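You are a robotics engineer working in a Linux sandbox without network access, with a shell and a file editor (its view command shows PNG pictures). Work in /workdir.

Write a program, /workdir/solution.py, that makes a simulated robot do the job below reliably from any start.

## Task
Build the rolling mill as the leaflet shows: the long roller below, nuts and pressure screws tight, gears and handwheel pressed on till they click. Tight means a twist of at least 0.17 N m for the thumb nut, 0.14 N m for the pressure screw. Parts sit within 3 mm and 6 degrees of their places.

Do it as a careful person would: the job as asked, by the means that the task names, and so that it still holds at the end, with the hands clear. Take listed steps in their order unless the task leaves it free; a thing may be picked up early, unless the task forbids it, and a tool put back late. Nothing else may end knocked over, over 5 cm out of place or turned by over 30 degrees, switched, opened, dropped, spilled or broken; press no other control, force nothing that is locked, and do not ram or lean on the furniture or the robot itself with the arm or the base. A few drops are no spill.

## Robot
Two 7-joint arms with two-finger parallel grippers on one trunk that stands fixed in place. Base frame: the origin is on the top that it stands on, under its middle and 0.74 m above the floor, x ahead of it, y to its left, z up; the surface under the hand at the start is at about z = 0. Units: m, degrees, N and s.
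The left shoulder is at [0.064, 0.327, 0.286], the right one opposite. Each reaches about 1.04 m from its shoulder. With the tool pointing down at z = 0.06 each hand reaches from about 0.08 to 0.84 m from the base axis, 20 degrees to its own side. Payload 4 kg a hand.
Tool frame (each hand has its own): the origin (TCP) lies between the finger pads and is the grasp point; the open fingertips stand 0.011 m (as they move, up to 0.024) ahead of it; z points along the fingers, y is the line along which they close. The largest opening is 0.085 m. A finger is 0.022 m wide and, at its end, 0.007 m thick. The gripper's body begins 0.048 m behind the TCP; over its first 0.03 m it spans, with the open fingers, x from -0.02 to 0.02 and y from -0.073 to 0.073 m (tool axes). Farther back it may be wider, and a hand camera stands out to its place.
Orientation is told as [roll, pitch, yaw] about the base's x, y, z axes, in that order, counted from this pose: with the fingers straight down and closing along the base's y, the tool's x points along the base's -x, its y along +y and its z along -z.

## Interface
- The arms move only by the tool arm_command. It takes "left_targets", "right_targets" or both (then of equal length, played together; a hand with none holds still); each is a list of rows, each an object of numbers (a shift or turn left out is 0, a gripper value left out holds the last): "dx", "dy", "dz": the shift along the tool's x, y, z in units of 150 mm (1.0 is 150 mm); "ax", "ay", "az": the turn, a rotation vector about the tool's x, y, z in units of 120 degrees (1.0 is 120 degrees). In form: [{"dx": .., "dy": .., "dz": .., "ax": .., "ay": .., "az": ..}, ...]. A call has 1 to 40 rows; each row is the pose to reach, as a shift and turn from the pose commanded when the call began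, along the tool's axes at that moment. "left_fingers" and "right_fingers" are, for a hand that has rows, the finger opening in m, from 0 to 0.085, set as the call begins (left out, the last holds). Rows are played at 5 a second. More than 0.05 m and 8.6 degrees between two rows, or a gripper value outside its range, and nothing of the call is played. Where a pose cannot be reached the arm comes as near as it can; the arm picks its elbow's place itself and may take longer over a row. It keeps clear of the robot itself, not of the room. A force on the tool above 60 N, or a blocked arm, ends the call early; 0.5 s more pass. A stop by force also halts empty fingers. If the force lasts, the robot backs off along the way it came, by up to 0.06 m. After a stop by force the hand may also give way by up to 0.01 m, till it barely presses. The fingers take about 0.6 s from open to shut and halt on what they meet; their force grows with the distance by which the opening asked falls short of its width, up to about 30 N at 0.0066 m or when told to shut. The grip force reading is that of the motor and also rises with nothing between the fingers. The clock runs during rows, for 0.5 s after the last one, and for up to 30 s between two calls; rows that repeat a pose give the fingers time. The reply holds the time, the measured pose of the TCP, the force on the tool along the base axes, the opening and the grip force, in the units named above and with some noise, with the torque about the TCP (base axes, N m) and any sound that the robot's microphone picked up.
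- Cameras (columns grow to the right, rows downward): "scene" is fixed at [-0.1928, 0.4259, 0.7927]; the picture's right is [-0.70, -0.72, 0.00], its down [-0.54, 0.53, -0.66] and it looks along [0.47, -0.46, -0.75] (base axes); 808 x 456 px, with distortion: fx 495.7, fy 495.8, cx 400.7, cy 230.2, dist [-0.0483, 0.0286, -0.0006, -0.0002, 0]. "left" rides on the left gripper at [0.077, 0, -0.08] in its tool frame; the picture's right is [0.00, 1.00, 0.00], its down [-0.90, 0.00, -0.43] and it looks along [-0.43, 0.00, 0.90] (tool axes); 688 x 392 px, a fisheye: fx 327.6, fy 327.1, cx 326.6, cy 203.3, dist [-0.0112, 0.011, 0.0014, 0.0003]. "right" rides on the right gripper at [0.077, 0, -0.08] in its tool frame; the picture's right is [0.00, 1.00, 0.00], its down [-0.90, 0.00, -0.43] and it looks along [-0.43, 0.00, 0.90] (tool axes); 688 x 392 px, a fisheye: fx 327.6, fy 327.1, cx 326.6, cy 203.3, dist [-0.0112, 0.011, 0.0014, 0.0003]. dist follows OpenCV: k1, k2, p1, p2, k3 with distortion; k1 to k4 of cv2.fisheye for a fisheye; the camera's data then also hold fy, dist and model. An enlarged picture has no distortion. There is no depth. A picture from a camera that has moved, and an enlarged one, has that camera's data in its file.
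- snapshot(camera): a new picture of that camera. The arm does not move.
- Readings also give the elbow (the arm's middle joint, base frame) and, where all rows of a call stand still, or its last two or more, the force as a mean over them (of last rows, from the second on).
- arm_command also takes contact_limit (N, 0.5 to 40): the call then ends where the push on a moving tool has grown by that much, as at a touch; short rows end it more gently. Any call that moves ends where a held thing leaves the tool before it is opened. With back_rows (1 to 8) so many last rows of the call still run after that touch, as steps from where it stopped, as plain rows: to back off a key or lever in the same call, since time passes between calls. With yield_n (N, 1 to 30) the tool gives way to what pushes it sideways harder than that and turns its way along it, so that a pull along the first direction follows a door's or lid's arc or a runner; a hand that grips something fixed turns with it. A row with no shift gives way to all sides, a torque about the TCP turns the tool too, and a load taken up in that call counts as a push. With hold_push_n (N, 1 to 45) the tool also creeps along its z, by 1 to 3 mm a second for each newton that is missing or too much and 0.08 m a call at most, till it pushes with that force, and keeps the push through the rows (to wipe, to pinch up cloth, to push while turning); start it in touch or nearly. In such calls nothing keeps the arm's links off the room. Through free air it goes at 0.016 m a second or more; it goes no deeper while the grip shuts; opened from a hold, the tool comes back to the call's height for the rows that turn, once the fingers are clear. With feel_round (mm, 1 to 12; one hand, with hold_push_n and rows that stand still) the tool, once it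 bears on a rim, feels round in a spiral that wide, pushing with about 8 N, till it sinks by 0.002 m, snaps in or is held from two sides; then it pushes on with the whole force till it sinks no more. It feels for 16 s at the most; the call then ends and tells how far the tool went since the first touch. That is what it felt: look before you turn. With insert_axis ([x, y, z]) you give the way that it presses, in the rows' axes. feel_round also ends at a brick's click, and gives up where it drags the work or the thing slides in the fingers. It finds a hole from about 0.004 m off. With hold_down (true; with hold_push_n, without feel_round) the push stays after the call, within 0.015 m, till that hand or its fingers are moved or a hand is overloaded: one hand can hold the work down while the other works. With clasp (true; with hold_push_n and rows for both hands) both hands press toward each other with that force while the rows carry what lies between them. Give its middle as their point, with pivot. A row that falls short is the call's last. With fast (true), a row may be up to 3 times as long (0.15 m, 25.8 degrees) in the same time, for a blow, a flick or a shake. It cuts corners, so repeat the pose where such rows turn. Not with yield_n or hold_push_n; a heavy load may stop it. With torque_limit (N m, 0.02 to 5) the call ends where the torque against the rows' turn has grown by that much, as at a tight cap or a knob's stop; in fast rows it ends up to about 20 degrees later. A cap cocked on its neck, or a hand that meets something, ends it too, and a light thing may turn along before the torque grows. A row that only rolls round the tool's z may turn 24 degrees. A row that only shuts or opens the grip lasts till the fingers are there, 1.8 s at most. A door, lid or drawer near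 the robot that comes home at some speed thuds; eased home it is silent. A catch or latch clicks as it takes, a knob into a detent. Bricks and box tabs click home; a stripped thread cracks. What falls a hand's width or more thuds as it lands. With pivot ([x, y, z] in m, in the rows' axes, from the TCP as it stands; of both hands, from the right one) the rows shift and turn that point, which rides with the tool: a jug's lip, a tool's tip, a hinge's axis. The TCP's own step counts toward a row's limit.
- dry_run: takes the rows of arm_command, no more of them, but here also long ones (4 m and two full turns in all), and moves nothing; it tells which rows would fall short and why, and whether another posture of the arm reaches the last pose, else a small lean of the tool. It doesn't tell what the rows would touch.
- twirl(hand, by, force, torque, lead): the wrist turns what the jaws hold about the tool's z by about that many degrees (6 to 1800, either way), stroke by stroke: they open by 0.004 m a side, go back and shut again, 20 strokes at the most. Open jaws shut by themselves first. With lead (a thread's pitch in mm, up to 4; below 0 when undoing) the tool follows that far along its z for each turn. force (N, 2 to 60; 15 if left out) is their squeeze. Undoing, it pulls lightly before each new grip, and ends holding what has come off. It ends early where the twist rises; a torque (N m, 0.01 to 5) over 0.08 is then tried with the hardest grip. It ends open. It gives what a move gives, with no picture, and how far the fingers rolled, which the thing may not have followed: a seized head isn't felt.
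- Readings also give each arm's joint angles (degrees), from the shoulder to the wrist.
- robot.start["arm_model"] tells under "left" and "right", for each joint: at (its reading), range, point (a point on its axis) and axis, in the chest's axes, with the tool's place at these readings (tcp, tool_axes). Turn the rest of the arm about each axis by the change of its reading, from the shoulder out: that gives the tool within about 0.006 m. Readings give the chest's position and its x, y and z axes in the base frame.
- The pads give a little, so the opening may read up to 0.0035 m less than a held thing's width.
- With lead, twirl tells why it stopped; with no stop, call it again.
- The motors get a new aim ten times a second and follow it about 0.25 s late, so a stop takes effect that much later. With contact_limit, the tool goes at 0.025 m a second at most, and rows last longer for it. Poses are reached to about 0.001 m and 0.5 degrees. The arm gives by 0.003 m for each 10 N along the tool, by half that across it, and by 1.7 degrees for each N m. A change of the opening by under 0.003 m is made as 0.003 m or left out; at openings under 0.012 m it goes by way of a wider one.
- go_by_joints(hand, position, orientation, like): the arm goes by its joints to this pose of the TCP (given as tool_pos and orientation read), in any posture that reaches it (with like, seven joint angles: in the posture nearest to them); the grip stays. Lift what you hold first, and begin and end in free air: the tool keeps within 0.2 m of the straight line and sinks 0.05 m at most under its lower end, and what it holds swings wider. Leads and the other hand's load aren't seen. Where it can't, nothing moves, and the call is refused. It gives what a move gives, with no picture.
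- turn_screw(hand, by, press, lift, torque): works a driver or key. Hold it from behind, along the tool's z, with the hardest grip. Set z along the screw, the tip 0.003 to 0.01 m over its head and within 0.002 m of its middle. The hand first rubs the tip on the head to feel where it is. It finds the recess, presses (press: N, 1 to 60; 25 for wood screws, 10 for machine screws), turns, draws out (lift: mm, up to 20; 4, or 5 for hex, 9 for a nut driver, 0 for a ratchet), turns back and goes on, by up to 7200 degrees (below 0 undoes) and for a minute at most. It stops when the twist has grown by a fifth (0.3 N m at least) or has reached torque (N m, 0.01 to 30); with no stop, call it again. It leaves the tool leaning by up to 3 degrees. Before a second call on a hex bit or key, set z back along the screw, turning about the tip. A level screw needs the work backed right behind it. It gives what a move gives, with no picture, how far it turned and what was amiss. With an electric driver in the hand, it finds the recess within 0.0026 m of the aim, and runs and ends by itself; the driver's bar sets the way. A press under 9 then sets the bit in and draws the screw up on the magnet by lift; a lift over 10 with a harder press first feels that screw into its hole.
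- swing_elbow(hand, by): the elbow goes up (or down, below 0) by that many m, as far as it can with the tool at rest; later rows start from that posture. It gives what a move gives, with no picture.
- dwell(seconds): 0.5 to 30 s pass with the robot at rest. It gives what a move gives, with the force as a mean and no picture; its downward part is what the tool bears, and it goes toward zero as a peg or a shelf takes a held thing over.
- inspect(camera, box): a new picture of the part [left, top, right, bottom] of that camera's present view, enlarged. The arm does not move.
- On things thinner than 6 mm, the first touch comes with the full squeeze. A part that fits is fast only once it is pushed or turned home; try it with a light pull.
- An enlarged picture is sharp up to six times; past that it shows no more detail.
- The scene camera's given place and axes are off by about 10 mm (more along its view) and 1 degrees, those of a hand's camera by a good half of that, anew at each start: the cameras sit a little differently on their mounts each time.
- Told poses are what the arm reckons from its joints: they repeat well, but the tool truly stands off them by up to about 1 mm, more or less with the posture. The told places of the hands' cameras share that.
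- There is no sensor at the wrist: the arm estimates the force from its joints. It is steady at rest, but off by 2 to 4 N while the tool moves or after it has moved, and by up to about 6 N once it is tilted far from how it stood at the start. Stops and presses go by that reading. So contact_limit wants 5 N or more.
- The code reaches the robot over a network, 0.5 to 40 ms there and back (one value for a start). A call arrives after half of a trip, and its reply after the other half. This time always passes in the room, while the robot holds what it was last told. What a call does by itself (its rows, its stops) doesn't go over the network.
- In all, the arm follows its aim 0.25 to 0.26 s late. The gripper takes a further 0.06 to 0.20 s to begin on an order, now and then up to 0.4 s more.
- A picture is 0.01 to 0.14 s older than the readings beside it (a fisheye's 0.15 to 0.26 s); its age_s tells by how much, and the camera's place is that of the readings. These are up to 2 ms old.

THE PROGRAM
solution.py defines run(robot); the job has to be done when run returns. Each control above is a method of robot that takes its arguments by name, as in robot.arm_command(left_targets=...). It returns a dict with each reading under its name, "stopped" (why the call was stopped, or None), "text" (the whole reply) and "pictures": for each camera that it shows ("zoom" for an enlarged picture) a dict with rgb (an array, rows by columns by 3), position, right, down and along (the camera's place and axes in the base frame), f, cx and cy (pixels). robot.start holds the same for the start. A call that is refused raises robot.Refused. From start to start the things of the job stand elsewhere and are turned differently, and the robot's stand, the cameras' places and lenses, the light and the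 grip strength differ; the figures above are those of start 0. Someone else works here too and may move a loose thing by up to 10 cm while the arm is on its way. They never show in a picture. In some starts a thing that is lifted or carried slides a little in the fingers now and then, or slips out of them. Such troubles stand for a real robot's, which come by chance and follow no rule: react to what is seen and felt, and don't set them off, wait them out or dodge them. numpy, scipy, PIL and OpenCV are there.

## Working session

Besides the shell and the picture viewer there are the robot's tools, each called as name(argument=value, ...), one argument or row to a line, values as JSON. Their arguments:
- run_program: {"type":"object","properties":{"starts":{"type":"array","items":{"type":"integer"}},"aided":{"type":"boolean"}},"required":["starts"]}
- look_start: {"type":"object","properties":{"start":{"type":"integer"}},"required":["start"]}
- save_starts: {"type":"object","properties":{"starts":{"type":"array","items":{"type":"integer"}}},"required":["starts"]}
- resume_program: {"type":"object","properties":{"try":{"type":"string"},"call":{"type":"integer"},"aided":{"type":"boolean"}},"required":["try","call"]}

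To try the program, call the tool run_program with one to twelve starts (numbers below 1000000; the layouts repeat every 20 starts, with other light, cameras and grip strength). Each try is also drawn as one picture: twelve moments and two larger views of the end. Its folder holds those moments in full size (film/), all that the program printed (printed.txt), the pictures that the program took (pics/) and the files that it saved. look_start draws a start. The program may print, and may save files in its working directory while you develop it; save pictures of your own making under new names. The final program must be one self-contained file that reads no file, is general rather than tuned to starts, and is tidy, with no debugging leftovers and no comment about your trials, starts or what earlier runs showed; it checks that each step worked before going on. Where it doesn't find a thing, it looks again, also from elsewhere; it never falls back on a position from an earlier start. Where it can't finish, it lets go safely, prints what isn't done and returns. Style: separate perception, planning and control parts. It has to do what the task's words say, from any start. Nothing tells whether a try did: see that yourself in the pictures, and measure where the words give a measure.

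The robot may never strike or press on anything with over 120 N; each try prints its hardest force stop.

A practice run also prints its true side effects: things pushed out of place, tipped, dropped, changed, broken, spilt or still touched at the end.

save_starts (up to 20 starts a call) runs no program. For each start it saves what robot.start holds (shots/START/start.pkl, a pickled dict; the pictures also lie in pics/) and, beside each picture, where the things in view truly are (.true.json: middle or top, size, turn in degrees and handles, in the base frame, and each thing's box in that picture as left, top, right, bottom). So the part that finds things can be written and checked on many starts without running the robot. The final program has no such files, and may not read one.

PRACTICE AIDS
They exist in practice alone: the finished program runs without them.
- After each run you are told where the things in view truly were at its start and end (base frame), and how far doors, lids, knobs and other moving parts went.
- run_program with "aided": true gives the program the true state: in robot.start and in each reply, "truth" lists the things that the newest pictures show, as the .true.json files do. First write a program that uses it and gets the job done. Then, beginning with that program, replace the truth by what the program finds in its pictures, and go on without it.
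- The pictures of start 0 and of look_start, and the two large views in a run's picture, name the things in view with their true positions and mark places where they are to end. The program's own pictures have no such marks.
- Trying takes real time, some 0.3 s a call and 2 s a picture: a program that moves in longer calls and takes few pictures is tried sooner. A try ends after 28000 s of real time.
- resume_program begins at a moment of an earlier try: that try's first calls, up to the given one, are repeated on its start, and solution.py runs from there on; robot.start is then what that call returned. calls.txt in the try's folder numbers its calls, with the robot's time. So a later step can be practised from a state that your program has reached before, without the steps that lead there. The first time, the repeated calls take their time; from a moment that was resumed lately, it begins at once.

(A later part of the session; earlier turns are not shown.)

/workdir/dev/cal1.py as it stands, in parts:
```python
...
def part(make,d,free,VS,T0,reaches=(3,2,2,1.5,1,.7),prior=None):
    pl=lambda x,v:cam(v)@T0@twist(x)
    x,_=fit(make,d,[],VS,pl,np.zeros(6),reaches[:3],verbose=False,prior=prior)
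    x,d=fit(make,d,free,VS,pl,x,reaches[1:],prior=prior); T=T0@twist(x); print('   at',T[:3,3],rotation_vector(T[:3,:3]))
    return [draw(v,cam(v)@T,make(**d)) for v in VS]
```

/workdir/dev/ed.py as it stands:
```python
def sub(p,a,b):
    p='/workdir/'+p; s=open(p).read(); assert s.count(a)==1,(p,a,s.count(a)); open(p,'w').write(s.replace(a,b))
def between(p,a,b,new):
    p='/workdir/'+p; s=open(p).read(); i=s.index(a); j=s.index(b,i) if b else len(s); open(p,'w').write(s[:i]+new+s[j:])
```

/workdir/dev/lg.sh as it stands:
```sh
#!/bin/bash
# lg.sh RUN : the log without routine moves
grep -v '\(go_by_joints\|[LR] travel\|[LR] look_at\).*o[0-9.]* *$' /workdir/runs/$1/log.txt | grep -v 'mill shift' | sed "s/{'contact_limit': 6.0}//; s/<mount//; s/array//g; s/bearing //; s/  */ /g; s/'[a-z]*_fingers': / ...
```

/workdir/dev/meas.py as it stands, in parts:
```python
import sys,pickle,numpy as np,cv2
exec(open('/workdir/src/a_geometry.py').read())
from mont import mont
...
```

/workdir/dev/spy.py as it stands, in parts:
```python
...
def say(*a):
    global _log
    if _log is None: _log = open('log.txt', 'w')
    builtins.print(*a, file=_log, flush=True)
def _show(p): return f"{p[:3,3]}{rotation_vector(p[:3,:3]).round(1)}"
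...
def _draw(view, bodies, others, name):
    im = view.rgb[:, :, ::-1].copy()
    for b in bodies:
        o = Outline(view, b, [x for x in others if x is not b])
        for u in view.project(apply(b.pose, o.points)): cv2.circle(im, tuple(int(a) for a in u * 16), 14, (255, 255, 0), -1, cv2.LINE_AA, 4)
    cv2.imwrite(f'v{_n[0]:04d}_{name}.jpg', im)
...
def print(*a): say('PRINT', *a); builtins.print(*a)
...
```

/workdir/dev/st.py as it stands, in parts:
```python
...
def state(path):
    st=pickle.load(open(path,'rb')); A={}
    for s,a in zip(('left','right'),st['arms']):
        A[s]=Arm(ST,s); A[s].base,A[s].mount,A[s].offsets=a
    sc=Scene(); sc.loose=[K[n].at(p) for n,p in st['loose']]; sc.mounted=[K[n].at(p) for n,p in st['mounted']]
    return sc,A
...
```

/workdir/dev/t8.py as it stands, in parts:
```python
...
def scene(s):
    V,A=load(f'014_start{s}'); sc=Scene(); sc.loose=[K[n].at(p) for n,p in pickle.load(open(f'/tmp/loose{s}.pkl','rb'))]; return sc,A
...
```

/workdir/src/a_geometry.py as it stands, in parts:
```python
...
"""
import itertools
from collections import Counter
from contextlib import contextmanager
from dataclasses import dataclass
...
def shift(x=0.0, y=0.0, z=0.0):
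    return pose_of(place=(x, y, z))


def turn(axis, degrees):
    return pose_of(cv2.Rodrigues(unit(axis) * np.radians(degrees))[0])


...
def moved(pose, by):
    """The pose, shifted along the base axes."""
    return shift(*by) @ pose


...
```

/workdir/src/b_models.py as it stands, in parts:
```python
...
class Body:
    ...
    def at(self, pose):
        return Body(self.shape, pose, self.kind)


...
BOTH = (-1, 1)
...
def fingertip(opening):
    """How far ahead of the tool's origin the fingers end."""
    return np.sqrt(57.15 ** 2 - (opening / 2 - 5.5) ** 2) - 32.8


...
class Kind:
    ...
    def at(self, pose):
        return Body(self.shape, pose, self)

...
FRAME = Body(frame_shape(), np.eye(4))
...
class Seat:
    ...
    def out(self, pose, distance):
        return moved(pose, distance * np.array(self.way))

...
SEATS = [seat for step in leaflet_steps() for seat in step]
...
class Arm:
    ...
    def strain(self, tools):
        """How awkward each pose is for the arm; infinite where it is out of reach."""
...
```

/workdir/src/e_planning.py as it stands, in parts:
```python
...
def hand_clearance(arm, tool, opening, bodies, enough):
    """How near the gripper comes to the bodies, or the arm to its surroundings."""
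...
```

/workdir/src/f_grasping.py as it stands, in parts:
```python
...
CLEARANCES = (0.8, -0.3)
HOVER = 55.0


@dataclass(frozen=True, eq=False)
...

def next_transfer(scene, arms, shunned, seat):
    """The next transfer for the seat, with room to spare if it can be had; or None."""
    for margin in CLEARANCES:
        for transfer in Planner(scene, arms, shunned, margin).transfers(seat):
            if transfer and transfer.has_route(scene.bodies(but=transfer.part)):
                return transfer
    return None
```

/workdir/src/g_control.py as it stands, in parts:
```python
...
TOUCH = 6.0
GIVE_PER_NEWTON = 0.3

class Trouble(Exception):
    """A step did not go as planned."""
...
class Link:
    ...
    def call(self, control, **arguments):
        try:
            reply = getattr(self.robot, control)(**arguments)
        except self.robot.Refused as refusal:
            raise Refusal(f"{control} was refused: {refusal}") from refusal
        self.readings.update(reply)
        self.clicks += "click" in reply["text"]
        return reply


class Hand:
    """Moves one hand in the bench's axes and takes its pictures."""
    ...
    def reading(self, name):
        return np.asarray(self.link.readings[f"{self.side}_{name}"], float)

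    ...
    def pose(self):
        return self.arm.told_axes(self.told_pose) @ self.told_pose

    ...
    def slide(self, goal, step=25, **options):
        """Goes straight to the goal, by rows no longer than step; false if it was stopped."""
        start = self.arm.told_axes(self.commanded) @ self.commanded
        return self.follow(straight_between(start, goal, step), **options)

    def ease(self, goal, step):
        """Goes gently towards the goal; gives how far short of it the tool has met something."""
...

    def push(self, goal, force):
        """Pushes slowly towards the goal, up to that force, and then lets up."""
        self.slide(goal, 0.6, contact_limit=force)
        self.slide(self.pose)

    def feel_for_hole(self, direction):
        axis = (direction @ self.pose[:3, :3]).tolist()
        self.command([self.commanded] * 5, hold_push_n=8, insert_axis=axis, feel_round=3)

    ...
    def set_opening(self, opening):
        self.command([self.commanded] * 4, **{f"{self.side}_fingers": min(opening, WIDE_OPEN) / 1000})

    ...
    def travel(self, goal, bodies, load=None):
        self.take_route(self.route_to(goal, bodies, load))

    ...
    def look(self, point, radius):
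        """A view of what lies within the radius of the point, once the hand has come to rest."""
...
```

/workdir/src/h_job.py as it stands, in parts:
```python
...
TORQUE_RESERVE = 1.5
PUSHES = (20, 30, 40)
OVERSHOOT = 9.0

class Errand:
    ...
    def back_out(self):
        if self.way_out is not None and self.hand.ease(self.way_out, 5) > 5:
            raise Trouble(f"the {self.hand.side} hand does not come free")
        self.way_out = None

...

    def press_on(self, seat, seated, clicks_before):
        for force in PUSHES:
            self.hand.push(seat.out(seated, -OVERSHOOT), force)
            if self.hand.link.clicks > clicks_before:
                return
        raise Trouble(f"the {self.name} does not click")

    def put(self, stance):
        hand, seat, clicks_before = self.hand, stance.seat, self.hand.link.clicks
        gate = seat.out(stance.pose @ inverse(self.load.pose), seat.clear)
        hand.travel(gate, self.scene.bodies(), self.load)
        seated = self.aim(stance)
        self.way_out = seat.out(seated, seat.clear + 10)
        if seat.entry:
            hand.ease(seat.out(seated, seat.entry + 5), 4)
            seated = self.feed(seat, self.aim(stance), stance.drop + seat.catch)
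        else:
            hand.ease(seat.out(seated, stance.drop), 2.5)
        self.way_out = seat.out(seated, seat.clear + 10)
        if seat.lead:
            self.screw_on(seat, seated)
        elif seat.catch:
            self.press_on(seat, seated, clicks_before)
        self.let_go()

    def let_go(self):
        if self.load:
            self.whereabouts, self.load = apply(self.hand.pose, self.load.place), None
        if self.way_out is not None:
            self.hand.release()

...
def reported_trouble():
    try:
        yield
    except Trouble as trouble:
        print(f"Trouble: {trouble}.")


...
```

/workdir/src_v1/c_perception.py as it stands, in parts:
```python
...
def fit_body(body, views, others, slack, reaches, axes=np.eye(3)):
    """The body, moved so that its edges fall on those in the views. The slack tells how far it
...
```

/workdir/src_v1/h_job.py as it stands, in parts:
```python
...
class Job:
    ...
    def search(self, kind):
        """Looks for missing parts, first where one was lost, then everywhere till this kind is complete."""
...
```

```bash
cd /workdir; dev/lg.sh 020_start4 230 | head -60
```

```text
CHECKPOINT 13 call 665 cpu 1 03:10:09
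PLAN brass gear 3s -> brass gear c3.7 w30 lean 11/14 drop 0 from [ -79. -174. 28.] grip [-8.5 0. 20.05]
 #669 2079s R set_opening<open_for<look_closely {0.0375} at [ -78.6 -139.27 131.68] F[ 0. 1. -2.] o37.6 
followed brass gear 2 ('0.71', ([-0.09, -0.92, 0.59]), ([-3.01, 0.02, -1.76]))
 #673 2092s R ease<pick_up<run at [ -79.17 -162.37 67.68] F[ 2. -1. -1.] o37.6 
 #674 2094s R ease<pick_up<run at [ -79.45 -162.19 45.68] F[ 1. -0. 1.] o37.6 
 #675 2096s R set_opening<grip<pick_up {0.021} at [ -79.55 -162.19 45.68] F[0. 0. 1.] o29.3 
 #676 2099s R ease<back_out<pick_up at [ -79.7 -162.43 100.78] F[ 2. -0. -4.] o29.3 
in hand brass gear share 0.54 change [0.25 0.36 0.95] [ 0.01 -0.65 0.06]
 #682 2110s R ease<put<run at [ 0.68 -106.24 77.98] F[-1. -1. -3.] o29.3 
in hand brass gear share 0.57 change [ 0.01 -0.06 0.04] [ 0.01 -0.05 0.03]
 #685 2114s R ease<feed<put at [ 0.06 -98.25 78.28] F[-1. -3. -0.] o29.3 STOP stopped in row 9 (right hand): the force on the tool changed by as much as was asked; the commanded pose now lies on the row's line, as far along as the
 #686 2115s R ease<feed<put at [ 0.06 -98.25 77.98] F[-1. -1. -2.] o29.3 STOP stopped in row 4 (right hand): the force on the tool changed by as much as was asked; the commanded pose now lies on the row's line, as far along as the
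 #687 2119s R feel_for_hole<feed<put {'hold_push_n': 8, 'feel_round': 3} at [ 0.29 -73.55 78.56] F[ 0. -4. -1.] o29.3 STOP stopped in row 5 (right hand): it sank and bears again, or is held from two sides; the commanded pose is no
 #688 2120s R ease<feed<put at [ 0.4 -75.05 78.46] F[ 1. -1. -2.] o29.3 
 #689 2125s R push<press_on<put {'contact_limit': 20} at [ 0.19 -73.05 78.56] F[ 1. -18. 2.] o29.3 
 #691 2130s R push<press_on<put {'contact_limit': 30} at [ 0.39 -69.05 77.76] F[ -1. -29. 4.] o29.3 heard: snap
 #693 2133s R push<press_on<put {'contact_limit': 40} at [ 0.48 -68.75 77.76] F[ -1. -28. 4.] o29.3 
PRINT Trouble: the brass gear does not click.
 #695 2135s R ease<back_out<put_back at [ 0.8 -70.85 77.86] F[-1. 1. -3.] o29.3 STOP stopped in row 5 (right hand): the force on the tool changed by as much as was asked; the commanded pose now lies on the row's line, as far along
 #696 2136s R ease<back_out<put_back at [ 0.8 -70.95 77.86] F[-1. 1. -3.] o29.3 STOP stopped in row 4 (right hand): the force on the tool changed by as much as was asked; the commanded pose now lies on the row's line, as far along
PRINT Trouble: the right hand does not come free.
 #697 2138s R ease<lower_till_touch<withdraw at [ 0.8 -70.95 77.86] F[-1. 1. -2.] o29.3 STOP stopped in row 3 (right hand): the force on the tool changed by as much as was asked; the commanded pose now lies on the row's line, as f
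 #698 2139s R set_opening<open_for<release {0.0375} at [ 0.9 -70.95 77.76] F[-1. 1. -3.] o37.6 
 #699 2142s R ease<back_out<withdraw at [ -0.08 -125.34 78.19] F[-1. -1. -2.] o37.6 
followed black gear 2 ('0.77', ([ 1.71, 0.59, -1.15]), ([ 0.3 , -0.02, 2.3 ]))
found 2s 3 views; of {'brass gear': 1} []
found 1s 2 views; of {'brass gear': 1} [('brass g', [-14.0, -60.0, 31.0], 83, 0.7)]
PLAN brass gear 3s None
followed handwheel 4 ('0.60', ([1.57, 0.03, 0.95]), ([ 0.28, 0. , -0.01]))
followed black gear 4 ('0.67', ([-2.81, 0.53, 4.42]), ([ 0.87, 0.07, -2.21]))
followed brass gear 2 ('0.43', ([ 3.09, -1.69, 1.7 ]), ([ 3.08, -0.13, 0.45]))
PLAN brass gear 11s -> brass gear c8.7 w30 lean 29/21 drop 0 from [-11. -62. 32.] grip [-8.5 0. 17.55]
 #770 2296s L set_opening<open_for<look_closely {0.0375} at [-81.79 -94.86 108.81] F[ 1. -1. 1.] o38.0 
PRINT Trouble: the left arm has no free way.
PLAN brass gear 11s -> brass gear c10.9 w30 lean 42/30 drop 0 from [-11. -62. 32.] grip [-6. 0. 20.05]
 #774 2312s L set_opening<open_for<look_closely {0.0375} at [-81.46 -83.58 112.82] F[ 1. -2. 1.] o38.0 
PRINT Trouble: the left arm has no free way.
PLAN brass gear 12s -> brass gear c11.7 w30 lean 29/21 drop 0 from [-11. -62. 32.] grip [-8.5 0. 17.55]
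 #778 2328s L set_opening<open_for<look_closely {0.0375} at [-81.79 -95.06 108.31] F[ 2. -1. -1.] o38.0 
PRINT Trouble: the left arm has no free way.
PLAN brass gear 12s -> brass gear c12.6 w30 lean 42/33 drop 0 from [-11. -62. 32.] grip [ 6. 0. 20.05]
 #782 2347s L set_opening<open_for<look_closely {0.0375} at [ -44.76 -109.23 125.65] F[ 1. -0. -1.] o38.0 
followed brass gear 2 None
PRINT Trouble: the brass gear does not lie as it did.
found 2s 2 views; of {'brass gear': 1} []
found 1s 3 views; of {'brass gear': 1} [('brass g', [5.0, -162.0, 34.0], 70, 0.44)]
PLAN brass gear 8s -> brass gear c4.1 w30 lean 15/14 drop 0 from [ 5. -162. 34.] grip [ 8.5 0. 20.05]
 #806 2394s R set_opening<open_for<look_closely {0.0375} at [ 27.17 -225.51 120.1 ] F[ 1. -0. -1.] o37.6 
followed brass gear 2 None
PRINT Trouble: the brass gear does not lie as it did.
followed black gear 3 ('0.75', ([ 2.19, -0.61, -5.06]), ([-1.57, 0.01, -0.37]))
found 2s 3 views; of {'brass gear': 1} []
followed black gear 2 ('0.73', ([0.72, 0.15, 0.86]), ([-0.99, 0. , -0.01]))
found 3s 3 views; of {'brass gear': 1} []
PLAN brass gear 0s None
followed handwheel 4 ('0.59', ([ 0.06, -0.14, 1.23]), ([-0.15, -0. , 0.1 ]))
followed black gear 4 ('0.67', ([-1.28, -0.13, -0.8 ]), ([ 4.32, -0.01, 0.09]))
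found 5s 16 views; of {'brass gear': 1} [('brass g', [-62.0, -282.0, 38.0], 87, 0.49)]
PLAN brass gear 13s -> free place c11.6 w75 lean 45/45 drop 1 from [ -79. -291. 50.] grip [-8.5 0. 11.05]
```

View /workdir/runs/020_start4/film.png

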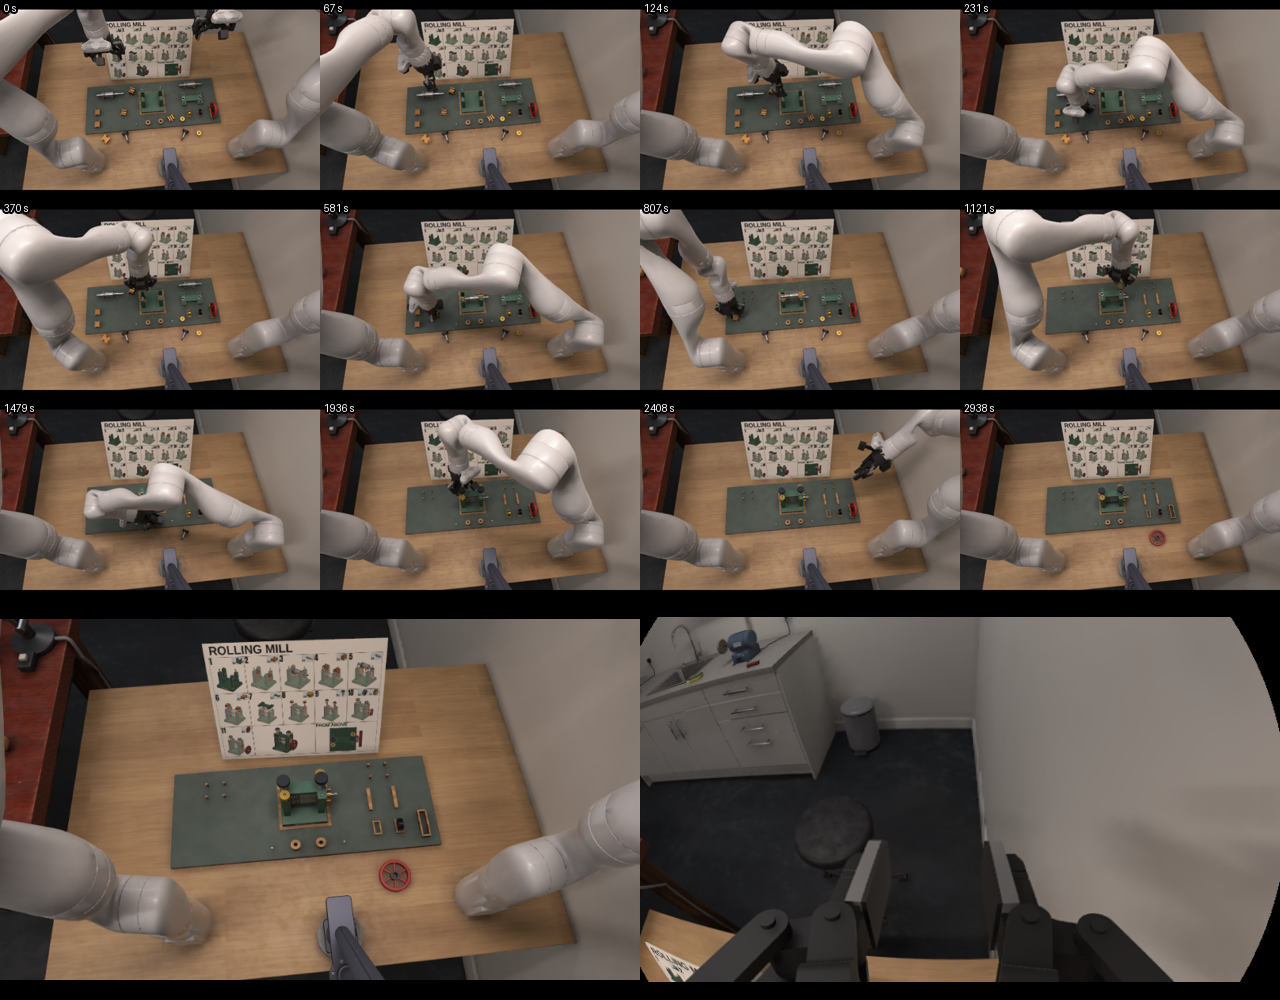

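```bash
cd /workdir/dev; grep -h 'heard' ../runs/020_start4/log.txt | cut -c1-200; python - <<'E'
from ed import *
sub('src/g_control.py','''        self.clicks += "click" in reply["text"]
''','''        self.clicks += bool(re.search(r"heard:.*(click|snap)", reply["text"]))
''')
sub('src/g_control.py','GIVE_PER_NEWTON = 0.3','GIVE_PER_NEWTON = 0.7')
sub('src/g_control.py','self.slide(goal, 0.6, contact_limit=force)','self.slide(goal, 1.2, contact_limit=force)')
sub('src/a_geometry.py','import itertools\n','import itertools\nimport re\n')
sub('src/h_job.py','PUSHES = (20, 30, 40)\nOVERSHOOT = 9.0','PUSHES = (30, 36, 40)\nOVERSHOOT = 24.0')
E
cd ..; python dev/build.py --resume runs/019_start4/state13.pkl dev/spy.py
```

```text
  #691 2130s R push<press_on<put {'contact_limit': 30} at [  0.39 -69.05  77.76] F[ -1. -29.   4.] o29.3  heard: snap
resume at call 665
```

resume_program(
  try="019_start4",
  call=665,
)

```text
start 4: the program ran to its end; ended at 2252 s after 80 calls; force stops 0; side effects: none; picture: runs/021_start4/film.png
truly, at the start (base frame, m): short bearing block middle [0.231, -0.032, 0.019], turned -156.0 degrees; tall bearing block middle [0.157, 0.283, 0.011], turned 138.0 degrees; short bearing block middle [0.23, 0.322, 0.019], turned -90.0 degrees; short bearing block middle [0.28, 0.194, 0.019], turned -105.0 degrees; tall bearing block middle [0.388, 0.148, 0.027], turned 65.0 degrees; short bearing block middle [0.292, 0.322, 0.019], turned -90.0 degrees; long roller middle [0.38, 0.258, 0.027], turned 180.0 degrees; short roller middle [0.4, -0.154, 0.027], turned 180.0 degrees; top bridge middle [0.323, -0.148, 0.027], turned -90.0 degrees; brass gear middle [0.245, -0.124, 0.027], turned 180.0 degrees; black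 gear middle [0.245, -0.179, 0.027], turned 180.0 degrees; handwheel middle [0.245, -0.24, 0.05], turned 180.0 degrees; thumb nut middle [0.22, -0.087, 0.02], turned 75.0 degrees; pressure screw middle [0.156, 0.186, 0.01], turned 156.0 degrees; thumb nut middle [0.146, -0.158, 0.008], turned -85.0 degrees; pressure screw middle [0.142, -0.084, 0.011], turned 144.0 degrees
truly, at the end (base frame, m): long roller middle [0.325, 0.04, 0.06], turned -180.0 degrees; short roller middle [0.325, 0.048, 0.09], turned -180.0 degrees; top bridge middle [0.325, 0.053, 0.115], turned -90.0 degrees; brass gear middle [0.326, -0.006, 0.06], turned 178.0 degrees; black gear middle [0.326, -0.007, 0.09], turned 1.0 degrees; handwheel middle [0.326, -0.021, 0.06], turned -180.0 degrees; thumb nut middle [0.348, 0.011, 0.126], turned 160.0 degrees; pressure screw middle [0.325, 0.011, 0.133], turned 30.0 degrees; thumb nut middle [0.302, 0.095, 0.126], turned -144.0 degrees; pressure screw middle [0.325, 0.095, 0.133], turned -177.0 degrees
The rolling mill is built.
```

```bash
cd /workdir; dev/lg.sh 021_start4 200 | sed 's/STOP stopped in row \([0-9]*\).*\(heard.*\)/STOP\1 \2/; s/STOP stopped in row \([0-9]*\).*/STOP\1/' | grep -v 'pick_up'; grep -o 'heard.*' runs/021_start4/log.txt
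```

```text
CHECKPOINT 13 call 665 cpu 1 03:23:00
PLAN brass gear 3s -> brass gear c3.7 w30 lean 11/14 drop 0 from [ -79. -174. 28.] grip [-8.5 0. 20.05]
 #669 2079s R set_opening<open_for<look_closely {0.0375} at [ -78.4 -140.07 131.28] F[ 1. 2. -2.] o37.6 
followed brass gear 2 ('0.72', ([ 0.24, -0.92, 0.54]), ([-3.36, 0.03, -2.16]))
in hand brass gear share 0.54 change [0.12 0.02 0.41] [-0. 1.05 -0.02]
 #682 2112s R ease<put<run at [ 0.59 -106.94 76.09] F[ 1. -1. -1.] o29.3 
in hand brass gear share 0.54 change [0.04 0.33 0.12] [0. 0.53 0.01]
 #685 2115s R ease<feed<put at [ 0.18 -100.04 76.08] F[ 1. -1. -2.] o29.3 STOP10
 #686 2117s R ease<feed<put at [ 0.08 -98.64 76.88] F[ 2. -1. -2.] o29.3 STOP5
 #687 2121s R feel_for_hole<feed<put {'hold_push_n': 8, 'feel_round': 3} at [ -0.09 -74.84 77.77] F[ 1. -2. -0.] o29.3 STOP5
 #688 2122s R ease<feed<put at [ -0.07 -75.44 77.47] F[ 0. -0. -0.] o29.3 
 #689 2126s R push<press_on<put {'contact_limit': 30} at [ 0.41 -71.14 77.47] F[ 0. -2. 0.] o29.3 STOP18
 #691 2128s R set_opening<open_for<release {0.0375} at [ 0.41 -71.24 77.27] F[ 0. -1. -1.] o37.6 
 #692 2131s R ease<back_out<withdraw at [ -0.65 -126.34 77. ] F[-0. 1. 1.] o37.6 
CHECKPOINT 14 call 692 cpu 8 03:23:48
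PLAN black gear 5s -> black gear c4.6 w30 lean 14/14 drop 0 from [ -81. -230. 27.] grip [-8.5 0. 20.05]
 #699 2150s L set_opening<open_for<look_closely {0.0375} at [-129.6 -224.14 125.38] F[ 2. -0. -1.] o38.0 
followed black gear 2 ('0.71', ([1.09, 0.01, 0.68]), ([ 0.83, 0. , -0.38]))
in hand black gear share 0.56 change [0.2 0.4 0.74] [-0.01 -0.17 -0.02]
 #711 2179s L ease<put<run at [ 0.36 -90.13 107.87] F[ 1. -1. -2.] o29.3 
in hand black gear share 0.59 change [-0.08 -0.29 -0.3 ] [0.01 0.57 0.03]
 #714 2182s L ease<feed<put at [ -0.12 -75.73 108.16] F[-0. -2. 2.] o29.3 
 #715 2188s L push<press_on<put {'contact_limit': 30} at [ -0.41 -67.23 110.85] F[ 2. -30. -2.] o29.6 heard: snap
 #717 2190s L set_opening<open_for<release {0.0375} at [ -0.11 -67.14 111.35] F[ 2. -2. -0.] o37.6 
 #718 2192s L ease<back_out<withdraw at [ -0.46 -109.52 106.97] F[ 2. -0. -0.] o37.2 
CHECKPOINT 15 call 718 cpu 15 03:24:35
PLAN handwheel 7s -> handwheel c4.2 w75 lean 15/33 drop 0 from [ -81. -291. 50.] grip [-0. 0. 4.55]
 #722 2204s L set_opening<open_for<look_closely {0.0825} at [ -81.01 -225.39 136.93] F[ 2. 1. -1.] o82.8 
followed handwheel 2 ('0.59', ([0.46, 0.05, 0.31]), ([0.28, 0. , 0.02]))
in hand handwheel share 0.57 change [-0.16 -0.38 0.82] [-0.02 -0.08 0.07]
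 #735 2230s L ease<put<run at [ 3.09 -95.98 64.19] F[ 1. -2. -2.] o75.1 
in hand handwheel share 0.55 change [-0.02 -0.19 0.42] [-0.01 0.07 0.03]
 #738 2234s L ease<feed<put at [ 3.31 -75.89 63.68] F[ 0. -2. -3.] o75.1 
 #739 2239s L push<press_on<put {'contact_limit': 30} at [ 2.81 -73.59 63.78] F[ 1. -3. -4.] o75.1 STOP18
 #741 2241s L set_opening<open_for<release {0.0825} at [ 3.51 -73.89 63.88] F[ 2. -2. -1.] o83.2 
 #742 2243s L ease<back_out<withdraw at [ 4.48 -114.46 63.61] F[ 2. -0. -1.] o83.2 
PRINT The rolling mill is built.
heard: snap
heard: snap
heard: snap
```

View /workdir/runs/021_start4/film.png

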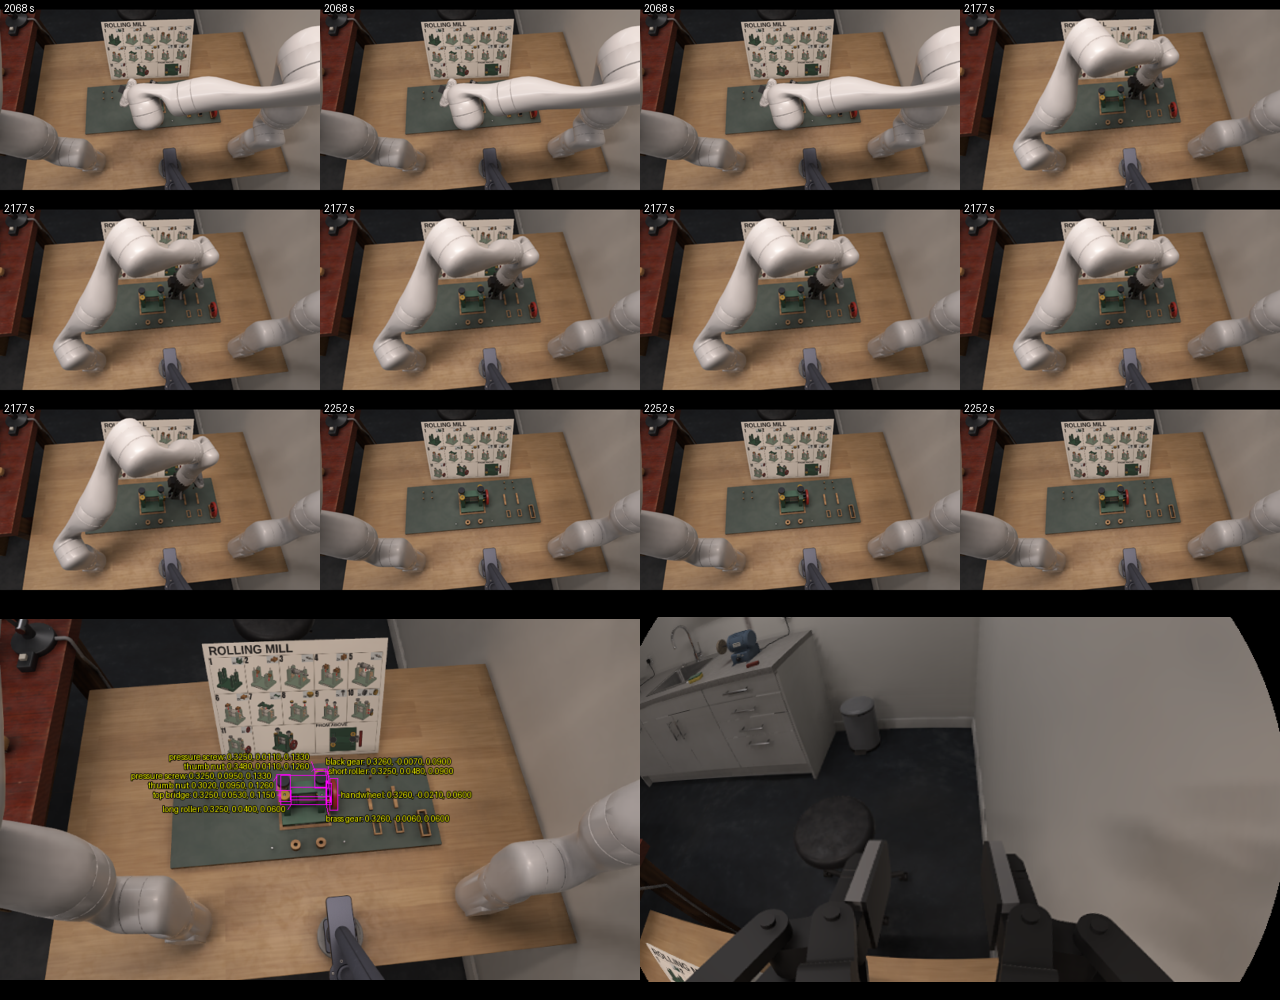

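```bash
cd /workdir; grep 'mill shift' runs/021_start4/log.txt; echo; grep 'mill shift' runs/019_start4/log.txt | tail -12;  grep -A3 '#71[456]' runs/021_start4/log.txt | cut -c1-150; cd dev; python - <<'E'
import cv2,glob,numpy as np
fs=sorted(glob.glob('/workdir/runs/021_start4/v*hand.jpg'))
ims=[cv2.resize(cv2.imread(f),(640,640)) for f in fs[1::2]]+[cv2.resize(cv2.imread(fs[4]),(640,640))]
cv2.imwrite('/tmp/a.jpg',np.vstack([np.hstack(ims[:2]),np.hstack(ims[2:])]))
E
```

```text
mill shift [0.41 0.14 0.01][-0.  0.  0.]
mill shift [0.18 0.2  0.01][-0. -0.  0.]
mill shift [-0.31  0.13 -0.03][ 0.  0. -0.]
mill shift [-0.12  0.14 -0.03][ 0.   0.  -0.1]
mill shift [-0.27  0.41 -0.  ][ 0. -0.  0.]
mill shift [ 0.14  0.6  -0.  ][ 0. -0.  0.]

mill shift [-0.29 -1.43  0.  ][ 0. -0. -0.]
mill shift [-0.18 -1.12  0.  ][ 0. -0. -0.]
mill shift [0.46 0.06 0.02][ 0. -0. -0.]
mill shift [ 0.39 -0.18 -0.  ][-0.  0. -0.]
mill shift [-0.13  1.3   0.02][ 0.  0. -0.]
mill shift [-0.02  1.19  0.02][ 0.  0. -0.]
mill shift [-0.11  0.36  0.01][-0. -0. -0.]
mill shift [-0.4   0.38  0.01][-0. -0. -0.]
mill shift [-0.32 -0.14  0.  ][ 0. -0.  0.]
mill shift [-0.25  0.12 -0.05][ 0. -0. -0.]
mill shift [ 0.27  0.84 -0.02][ 0.  0. -0.]
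mill shift [ 0.07  0.74 -0.02][ 0.  0. -0.]
  #714 2182s L ease<feed<put {'contact_limit': 6.0} at [ -0.12 -75.73 108.16] F[-0. -2.  2.] o29.3  
  #715 2188s L push<press_on<put {'contact_limit': 30} at [ -0.41 -67.23 110.85] F[  2. -30.  -2.] o29.6  heard: snap
  #717 2190s L set_opening<open_for<release {'left_fingers': 0.0375} at [ -0.11 -67.14 111.35] F[ 2. -2. -0.] o37.6  
  #718 2192s L ease<back_out<withdraw {'contact_limit': 6.0} at [  -0.46 -109.52  106.97] F[ 2. -0. -0.] o37.2  
CHECKPOINT 15 call 718 cpu 15 03:24:35
```

View /tmp/a.jpg

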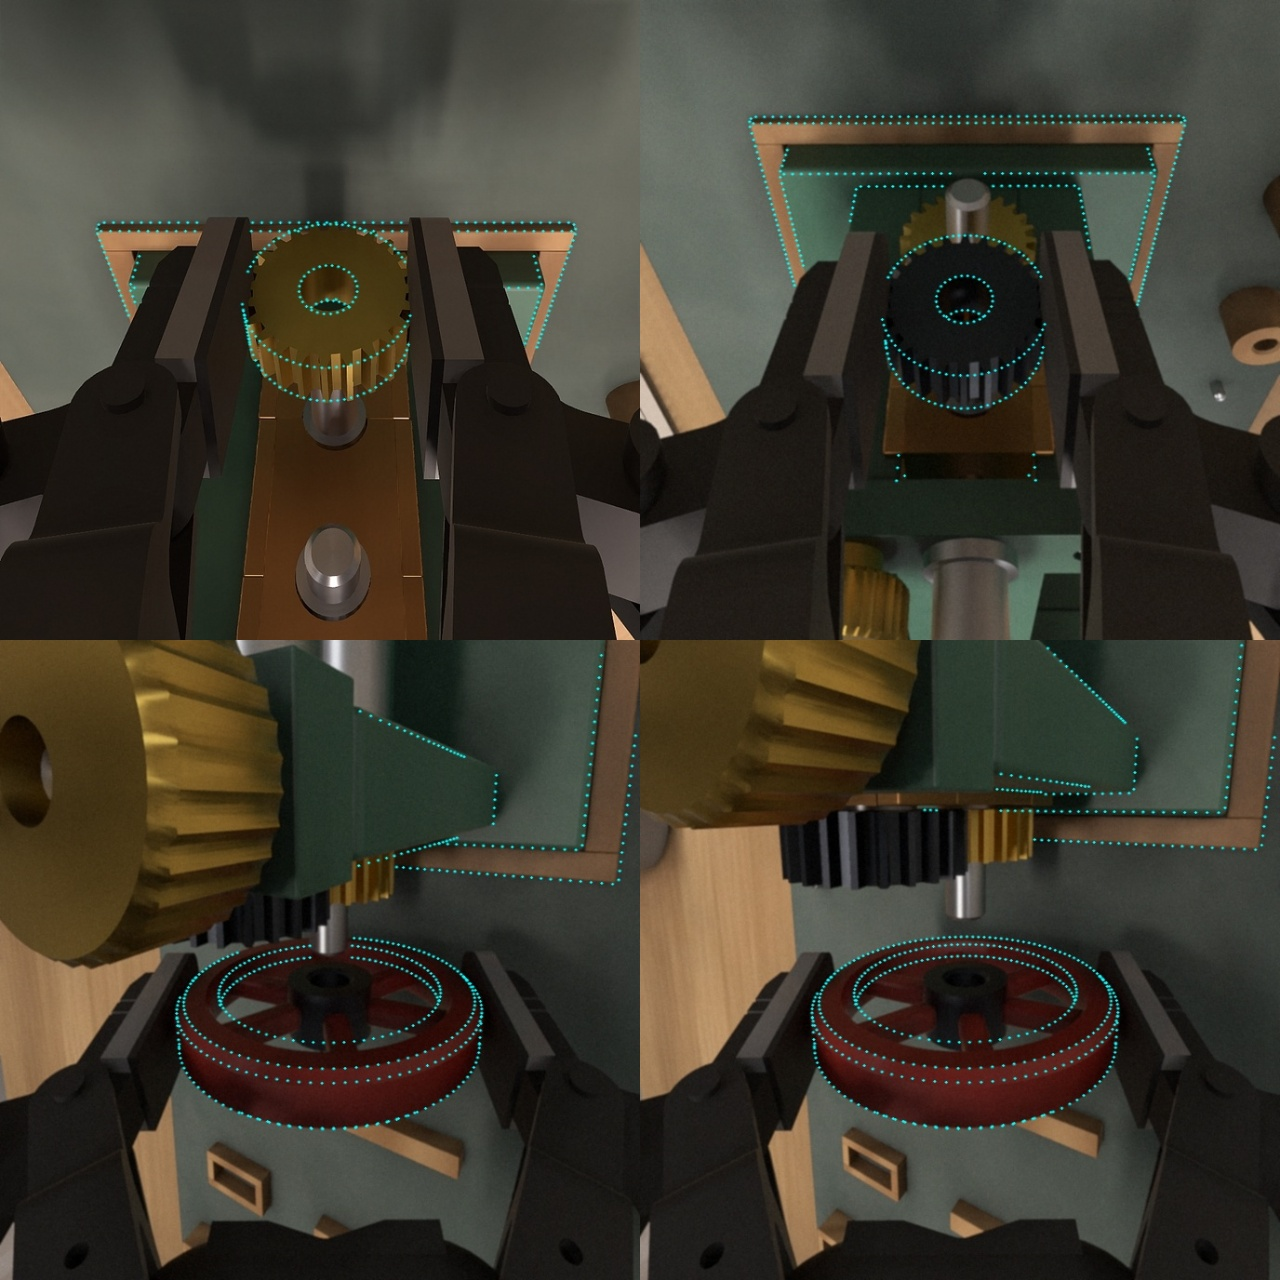

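```bash
cd /workdir/dev; python - <<'E'
from ed import *
sub('src/f_grasping.py','''HOVER = 55.0
''','''HOVER = 55.0
ASTRIDE_SHAFT = 14.0
''')
sub('src/f_grasping.py','''def next_transfer(''','''def pushing_pose(arm, seat, bodies):
    """The tool's pose in which the fingertips, astride the shaft, bear on the seated part."""
    face = seat.out(seat.pose, seat.kind.shape.high[2])[:3, 3]
    tools = [shift(*face) @ turn(X, lean) @ turn(Z, side * 90) @ STRAIGHT_DOWN
             @ shift(side * 11, 0, -fingertip(ASTRIDE_SHAFT)) for lean in (20, 30, 40) for side in BOTH]
    return min(tools, key=lambda tool: arm.strain([tool, seat.out(tool, seat.clear)]).sum()
               - hand_clearance(arm, tool, ASTRIDE_SHAFT, bodies, 5))


def next_transfer(''')
between('src/h_job.py','    def press_on(','    def put(','''    def press_on(self, seat, seated, clicks_before):
        """Presses the load home; if that takes more than the grip bears, the fingertips push it."""
        hand, bodies = self.hand, self.scene.bodies()
        with reported_trouble():
            hand.push(seat.out(seated, -OVERSHOOT), FIRST_PUSH)
        for _ in range(2):
            if hand.link.clicks == clicks_before:
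                self.let_go()
                self.back_out()
                pushing = pushing_pose(hand.arm, seat, bodies)
                hand.set_opening(ASTRIDE_SHAFT)
                hand.travel(seat.out(pushing, seat.clear), bodies + [seat.kind.at(seat.pose)])
                self.way_out = hand.pose
                hand.ease(seat.out(pushing, seat.catch), 2)
                hand.push(seat.out(pushing, -OVERSHOOT), HARDEST_PUSH)
                self.back_out()
        if hand.link.clicks == clicks_before:
            raise Trouble(f"the {self.name} does not click")

''')
sub('src/h_job.py','PUSHES = (30, 36, 40)','FIRST_PUSH, HARDEST_PUSH = 30, 40')
E
cat > t13.py <<'E'
from st import *
sc,A=state('../runs/021_start4/state15.pkl')
for seat in SEATS[13:]:
  for a in A.values():
    bodies=sc.fixed+[s.kind.at(s.pose) for s in SEATS[:SEATS.index(seat)]]
    t=pushing_pose(a,seat,bodies); print(seat.name,a.side,t[:3,3],t[:3,2],t[:3,0],a.strain([t]),hand_clearance(a,t,14,bodies,9),hand_clearance(a,t,14,[seat.kind.at(seat.pose)],9),hand_clearance(a,seat.out(t,seat.clear),14,bodies,29))
E
OMP_NUM_THREADS=1 python t13.py; cd ..;  printf '\nFIRST_PUSH = 8\n' > /tmp/weak.py; python dev/build.py --resume runs/019_start4/state13.pkl dev/spy.py /tmp/weak.py
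```

```text
brass gear 1.0 [ -0.   -83.86  78.51] [ 0.    0.34 -0.94] [-0.   -0.94 -0.34] [0.] 2.1000000000000014 -7.105427357601002e-15 25.088044961694408
brass gear -1.0 [  0.   -83.86  78.51] [ 0.    0.34 -0.94] [-0.    0.94  0.34] [0.99] 2.1000000000000014 -7.105427357601002e-15 25.088044961694408
black gear 1.0 [ -0.   -83.86 109.01] [ 0.    0.34 -0.94] [-0.   -0.94 -0.34] [0.] 2.1000000000000014 -7.105427357601002e-15 25.088044961694408
black gear -1.0 [  0.   -83.86 109.01] [ 0.    0.34 -0.94] [-0.    0.94  0.34] [0.34] 2.1000000000000014 -7.105427357601002e-15 25.088044961694408
handwheel 1.0 [ -0.   -96.86  78.51] [ 0.    0.34 -0.94] [-0.   -0.94 -0.34] [0.] 2.1000000000000014 0.00999999999999801 27.08154353060401
handwheel -1.0 [  0.   -96.86  78.51] [ 0.    0.34 -0.94] [-0.    0.94  0.34] [1.17] 2.1000000000000014 0.00999999999999801 25.557888372319496
resume at call 665
```

resume_program(
  try="019_start4",
  call=665,
)

```text
start 4: the program ran to its end; ended at 2309 s after 100 calls; force stops 0; side effects: none; picture: runs/022_start4/film.png
truly, at the start (base frame, m): short bearing block middle [0.231, -0.032, 0.019], turned -156.0 degrees; tall bearing block middle [0.157, 0.283, 0.011], turned 138.0 degrees; short bearing block middle [0.23, 0.322, 0.019], turned -90.0 degrees; short bearing block middle [0.28, 0.194, 0.019], turned -105.0 degrees; tall bearing block middle [0.388, 0.148, 0.027], turned 65.0 degrees; short bearing block middle [0.292, 0.322, 0.019], turned -90.0 degrees; long roller middle [0.38, 0.258, 0.027], turned 180.0 degrees; short roller middle [0.4, -0.154, 0.027], turned 180.0 degrees; top bridge middle [0.323, -0.148, 0.027], turned -90.0 degrees; brass gear middle [0.245, -0.124, 0.027], turned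 180.0 degrees; black gear middle [0.245, -0.179, 0.027], turned 180.0 degrees; handwheel middle [0.245, -0.24, 0.05], turned 180.0 degrees; thumb nut middle [0.22, -0.087, 0.02], turned 75.0 degrees; pressure screw middle [0.156, 0.186, 0.01], turned 156.0 degrees; thumb nut middle [0.146, -0.158, 0.008], turned -85.0 degrees; pressure screw middle [0.142, -0.084, 0.011], turned 144.0 degrees
truly, at the end (base frame, m): long roller middle [0.325, 0.04, 0.06], turned 180.0 degrees; short roller middle [0.325, 0.048, 0.09], turned 180.0 degrees; top bridge middle [0.325, 0.054, 0.115], turned -90.0 degrees; brass gear middle [0.325, -0.006, 0.06], turned 178.0 degrees; black gear middle [0.325, -0.006, 0.09], turned 1.0 degrees; handwheel middle [0.325, -0.021, 0.06], turned 180.0 degrees; thumb nut middle [0.348, 0.011, 0.126], turned 160.0 degrees; pressure screw middle [0.325, 0.012, 0.133], turned 30.0 degrees; thumb nut middle [0.302, 0.095, 0.126], turned -144.0 degrees; pressure screw middle [0.325, 0.096, 0.133], turned -177.0 degrees
The rolling mill is built.
```

```bash
cd /workdir; cat > dev/lg.sh <<'E'
#!/bin/bash
# lg.sh RUN : the log without routine moves
grep -v '\(go_by_joints\|[LR] travel\|[LR] look_at\).*o[0-9.]* *$' /workdir/runs/$1/log.txt | grep -v 'mill shift' | sed "s/{'contact_limit': 6.0}//; s/<run//; s/array//g; s/bearing //; s/  */ /g; s/'[a-z]*_fingers': //; s/STOP stopped in row \([0-9]*\).*\(heard.*\)/STOP\1 \2/; s/STOP stopped in row \([0-9]*\)[^:]*: \(.\{22\}\).*/STOP\1 \2/" | cut -c1-${2:-170}
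E
dev/lg.sh 022_start4 | grep -v 'pick_up\|in hand\|followed\|look_closely'
```

```text
CHECKPOINT 13 call 665 cpu 1 03:28:16
PLAN brass gear 4s -> brass gear c3.7 w30 lean 11/14 drop 0 from [ -79. -174. 28.] grip [-8.5 0. 20.05]
 #682 2111s R ease<put at [ 0.19 -106.74 76.59] F[-0. -0. -1.] o29.3 
 #685 2114s R ease<feed<put at [ 0.38 -99.94 76.78] F[ 0. -2. -2.] o29.3 STOP8 the force on the tool 
 #686 2116s R ease<feed<put at [ 0.27 -99.74 76.48] F[ 0. -1. -3.] o29.3 STOP4 the force on the tool 
 #687 2120s R feel_for_hole<feed<put {'hold_push_n': 8, 'feel_round': 3} at [ -0.09 -74.45 78.17] F[ 1. -4. -0.] o29.3 STOP5 it sank and bears agai
 #688 2121s R ease<feed<put at [ -0.18 -75.44 78.07] F[ 0. 0. -1.] o29.3 
 #689 2123s R push<press_on<put {'contact_limit': 8} at [ 0.02 -75.24 78.07] F[-0. -2. -2.] o29.3 STOP6 the force on the tool 
 #691 2125s R set_opening<open_for<release {0.0375} at [ 0.02 -74.94 78.27] F[-0. -0. -0.] o37.6 
 #692 2128s R ease<back_out<press_on at [ 0.13 -125.14 78.1 ] F[-1. 2. -2.] o37.6 
 #693 2130s R set_opening<press_on<put {0.014} at [ 0.04 -125.04 78.1 ] F[-1. 1. -2.] o14.4 
 #695 2146s R ease<press_on<put at [ 0.08 -86.13 78.49] F[ 0. -3. -1.] o14.4 
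 #696 2151s R push<press_on<put {'contact_limit': 40} at [ 0.26 -82.54 78.48] F[-0. -4. -0.] o14.4 STOP23 heard: snap
 #698 2154s R ease<back_out<press_on at [ -0.52 -126.23 78.21] F[-1. 0. -0.] o14.4 
CHECKPOINT 14 call 698 cpu 7 03:29:23
PLAN black gear 5s -> black gear c4.6 w30 lean 14/14 drop 0 from [ -81. -230. 27.] grip [-8.5 0. 20.05]
 #717 2202s L ease<put at [ -0.34 -90.82 107.16] F[ 2. -2. -2.] o29.3 
 #720 2206s L ease<feed<put at [ 0.08 -75.63 107.46] F[ 2. -2. 0.] o29.3 
 #721 2208s L push<press_on<put {'contact_limit': 8} at [ 0.18 -74.33 107.56] F[ 2. -4. -1.] o29.3 STOP8 the force on the tool 
 #723 2211s L set_opening<open_for<release {0.0375} at [ -0.01 -73.53 106.26] F[ 2. -1. -1.] o37.6 
 #724 2213s L ease<back_out<press_on at [ -0.06 -109.71 105.27] F[ 2. -0. -1.] o37.6 
 #725 2214s L set_opening<press_on<put {0.014} at [ -0.06 -109.61 105.17] F[ 2. -0. -1.] o14.4 
 #727 2219s L ease<press_on<put at [ 0.58 -86.02 108.86] F[ 1. -1. -1.] o14.4 
 #728 2224s L push<press_on<put {'contact_limit': 40} at [ -0.32 -80.02 111.86] F[ 1. -28. -2.] o14.4 heard: snap
 #730 2226s L ease<back_out<press_on at [ -0.85 -110.6 108.87] F[ 2. -0. -1.] o14.4 
CHECKPOINT 15 call 730 cpu 14 03:30:16
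PLAN handwheel 7s -> handwheel c4.2 w75 lean 15/33 drop 0 from [ -81. -291. 50.] grip [-0. 0. 4.55]
 #747 2264s L ease<put at [ 3.39 -95.78 64.69] F[ 2. -2. -2.] o75.1 
 #750 2269s L ease<feed<put at [ 3.41 -76.19 63.98] F[ 3. -3. -2.] o75.1 
 #751 2271s L push<press_on<put {'contact_limit': 8} at [ 3.01 -76.09 63.78] F[ 4. -2. -2.] o75.1 STOP6 the force on the tool 
 #753 2273s L set_opening<open_for<release {0.0825} at [ 3.01 -76.19 63.88] F[ 4. -1. -1.] o82.4 
 #754 2275s L ease<back_out<press_on at [ 3.98 -114.26 65.21] F[ 2. 1. -2.] o82.4 
 #755 2277s L set_opening<press_on<put {0.014} at [ 3.88 -114.16 64.91] F[ 2. 1. -2.] o13.7 
 #759 2292s L ease<press_on<put at [ -0.05 -99.83 78.16] F[ 2. -3. -2.] o13.7 
 #760 2297s L push<press_on<put {'contact_limit': 40} at [ -0.15 -96.64 80.06] F[ 1. -29. -4.] o14.0 heard: snap
 #762 2300s L ease<back_out<press_on at [ 0.95 -104.72 74.67] F[ 1. -0. -1.] o13.7 
 #763 2304s L ease<back_out<press_on at [ 0.32 -128.12 79.18] F[ 1. -0. -1.] o13.7 
PRINT The rolling mill is built.
```

```bash
cd /workdir/dev; python - <<'E'
from ed import *
between('src/g_control.py','    def push(','    def feel_for_hole','''    def push_till_click(self, direction, most):
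        """Pushes that way ever harder, with no more than that force, and then lets up."""
        start, clicks, at_rest = self.pose, self.link.clicks, self.reading("ft_force")
        for depth in np.arange(2, 6 + GIVE_PER_NEWTON * most, 2.0):
            self.slide(moved(start, depth * direction), 1)
            if self.link.clicks > clicks or np.linalg.norm(self.reading("ft_force") - at_rest) > most:
                break
        self.slide(moved(start, (self.pose - start)[:3, 3] @ direction * direction), 4)

''')
sub('src/h_job.py','hand.push(seat.out(seated, -OVERSHOOT), FIRST_PUSH)','hand.push_till_click(-np.array(seat.way), FIRST_PUSH)')
sub('src/h_job.py','hand.push(seat.out(pushing, -OVERSHOOT), HARDEST_PUSH)','hand.push_till_click(-np.array(seat.way), HARDEST_PUSH)')
sub('src/h_job.py','\nOVERSHOOT = 24.0','')
sub('src/h_job.py','def press_on(self, seat, seated, clicks_before)','def press_on(self, seat, clicks_before)')
sub('src/h_job.py','self.press_on(seat, seated, clicks_before)','self.press_on(seat, clicks_before)')
E
cat > /tmp/probe.py <<'E'

_sl = Hand.slide
def _slide(self, goal, step=25, **o):
    r = _sl(self, goal, step, **o)
    if step == 1 and np.linalg.norm(self.reading('ft_force')) > 12 and self.pose[2,3] > 95:
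        v = self.look(np.array([0,-60.,70]), 90); m = fit_body(FRAME, [v], _job[0].scene.mounted, (2,2,2,2,.5,.5), (3,2,1.5,1,.7,.5)); say('frame', _show(m.pose)); _draw(v, [FRAME], [], 'push')
    return r
Hand.slide = _slide
E
cd ..; python dev/build.py --resume runs/019_start4/state13.pkl dev/spy.py /tmp/probe.py
```

```text
resume at call 665
```

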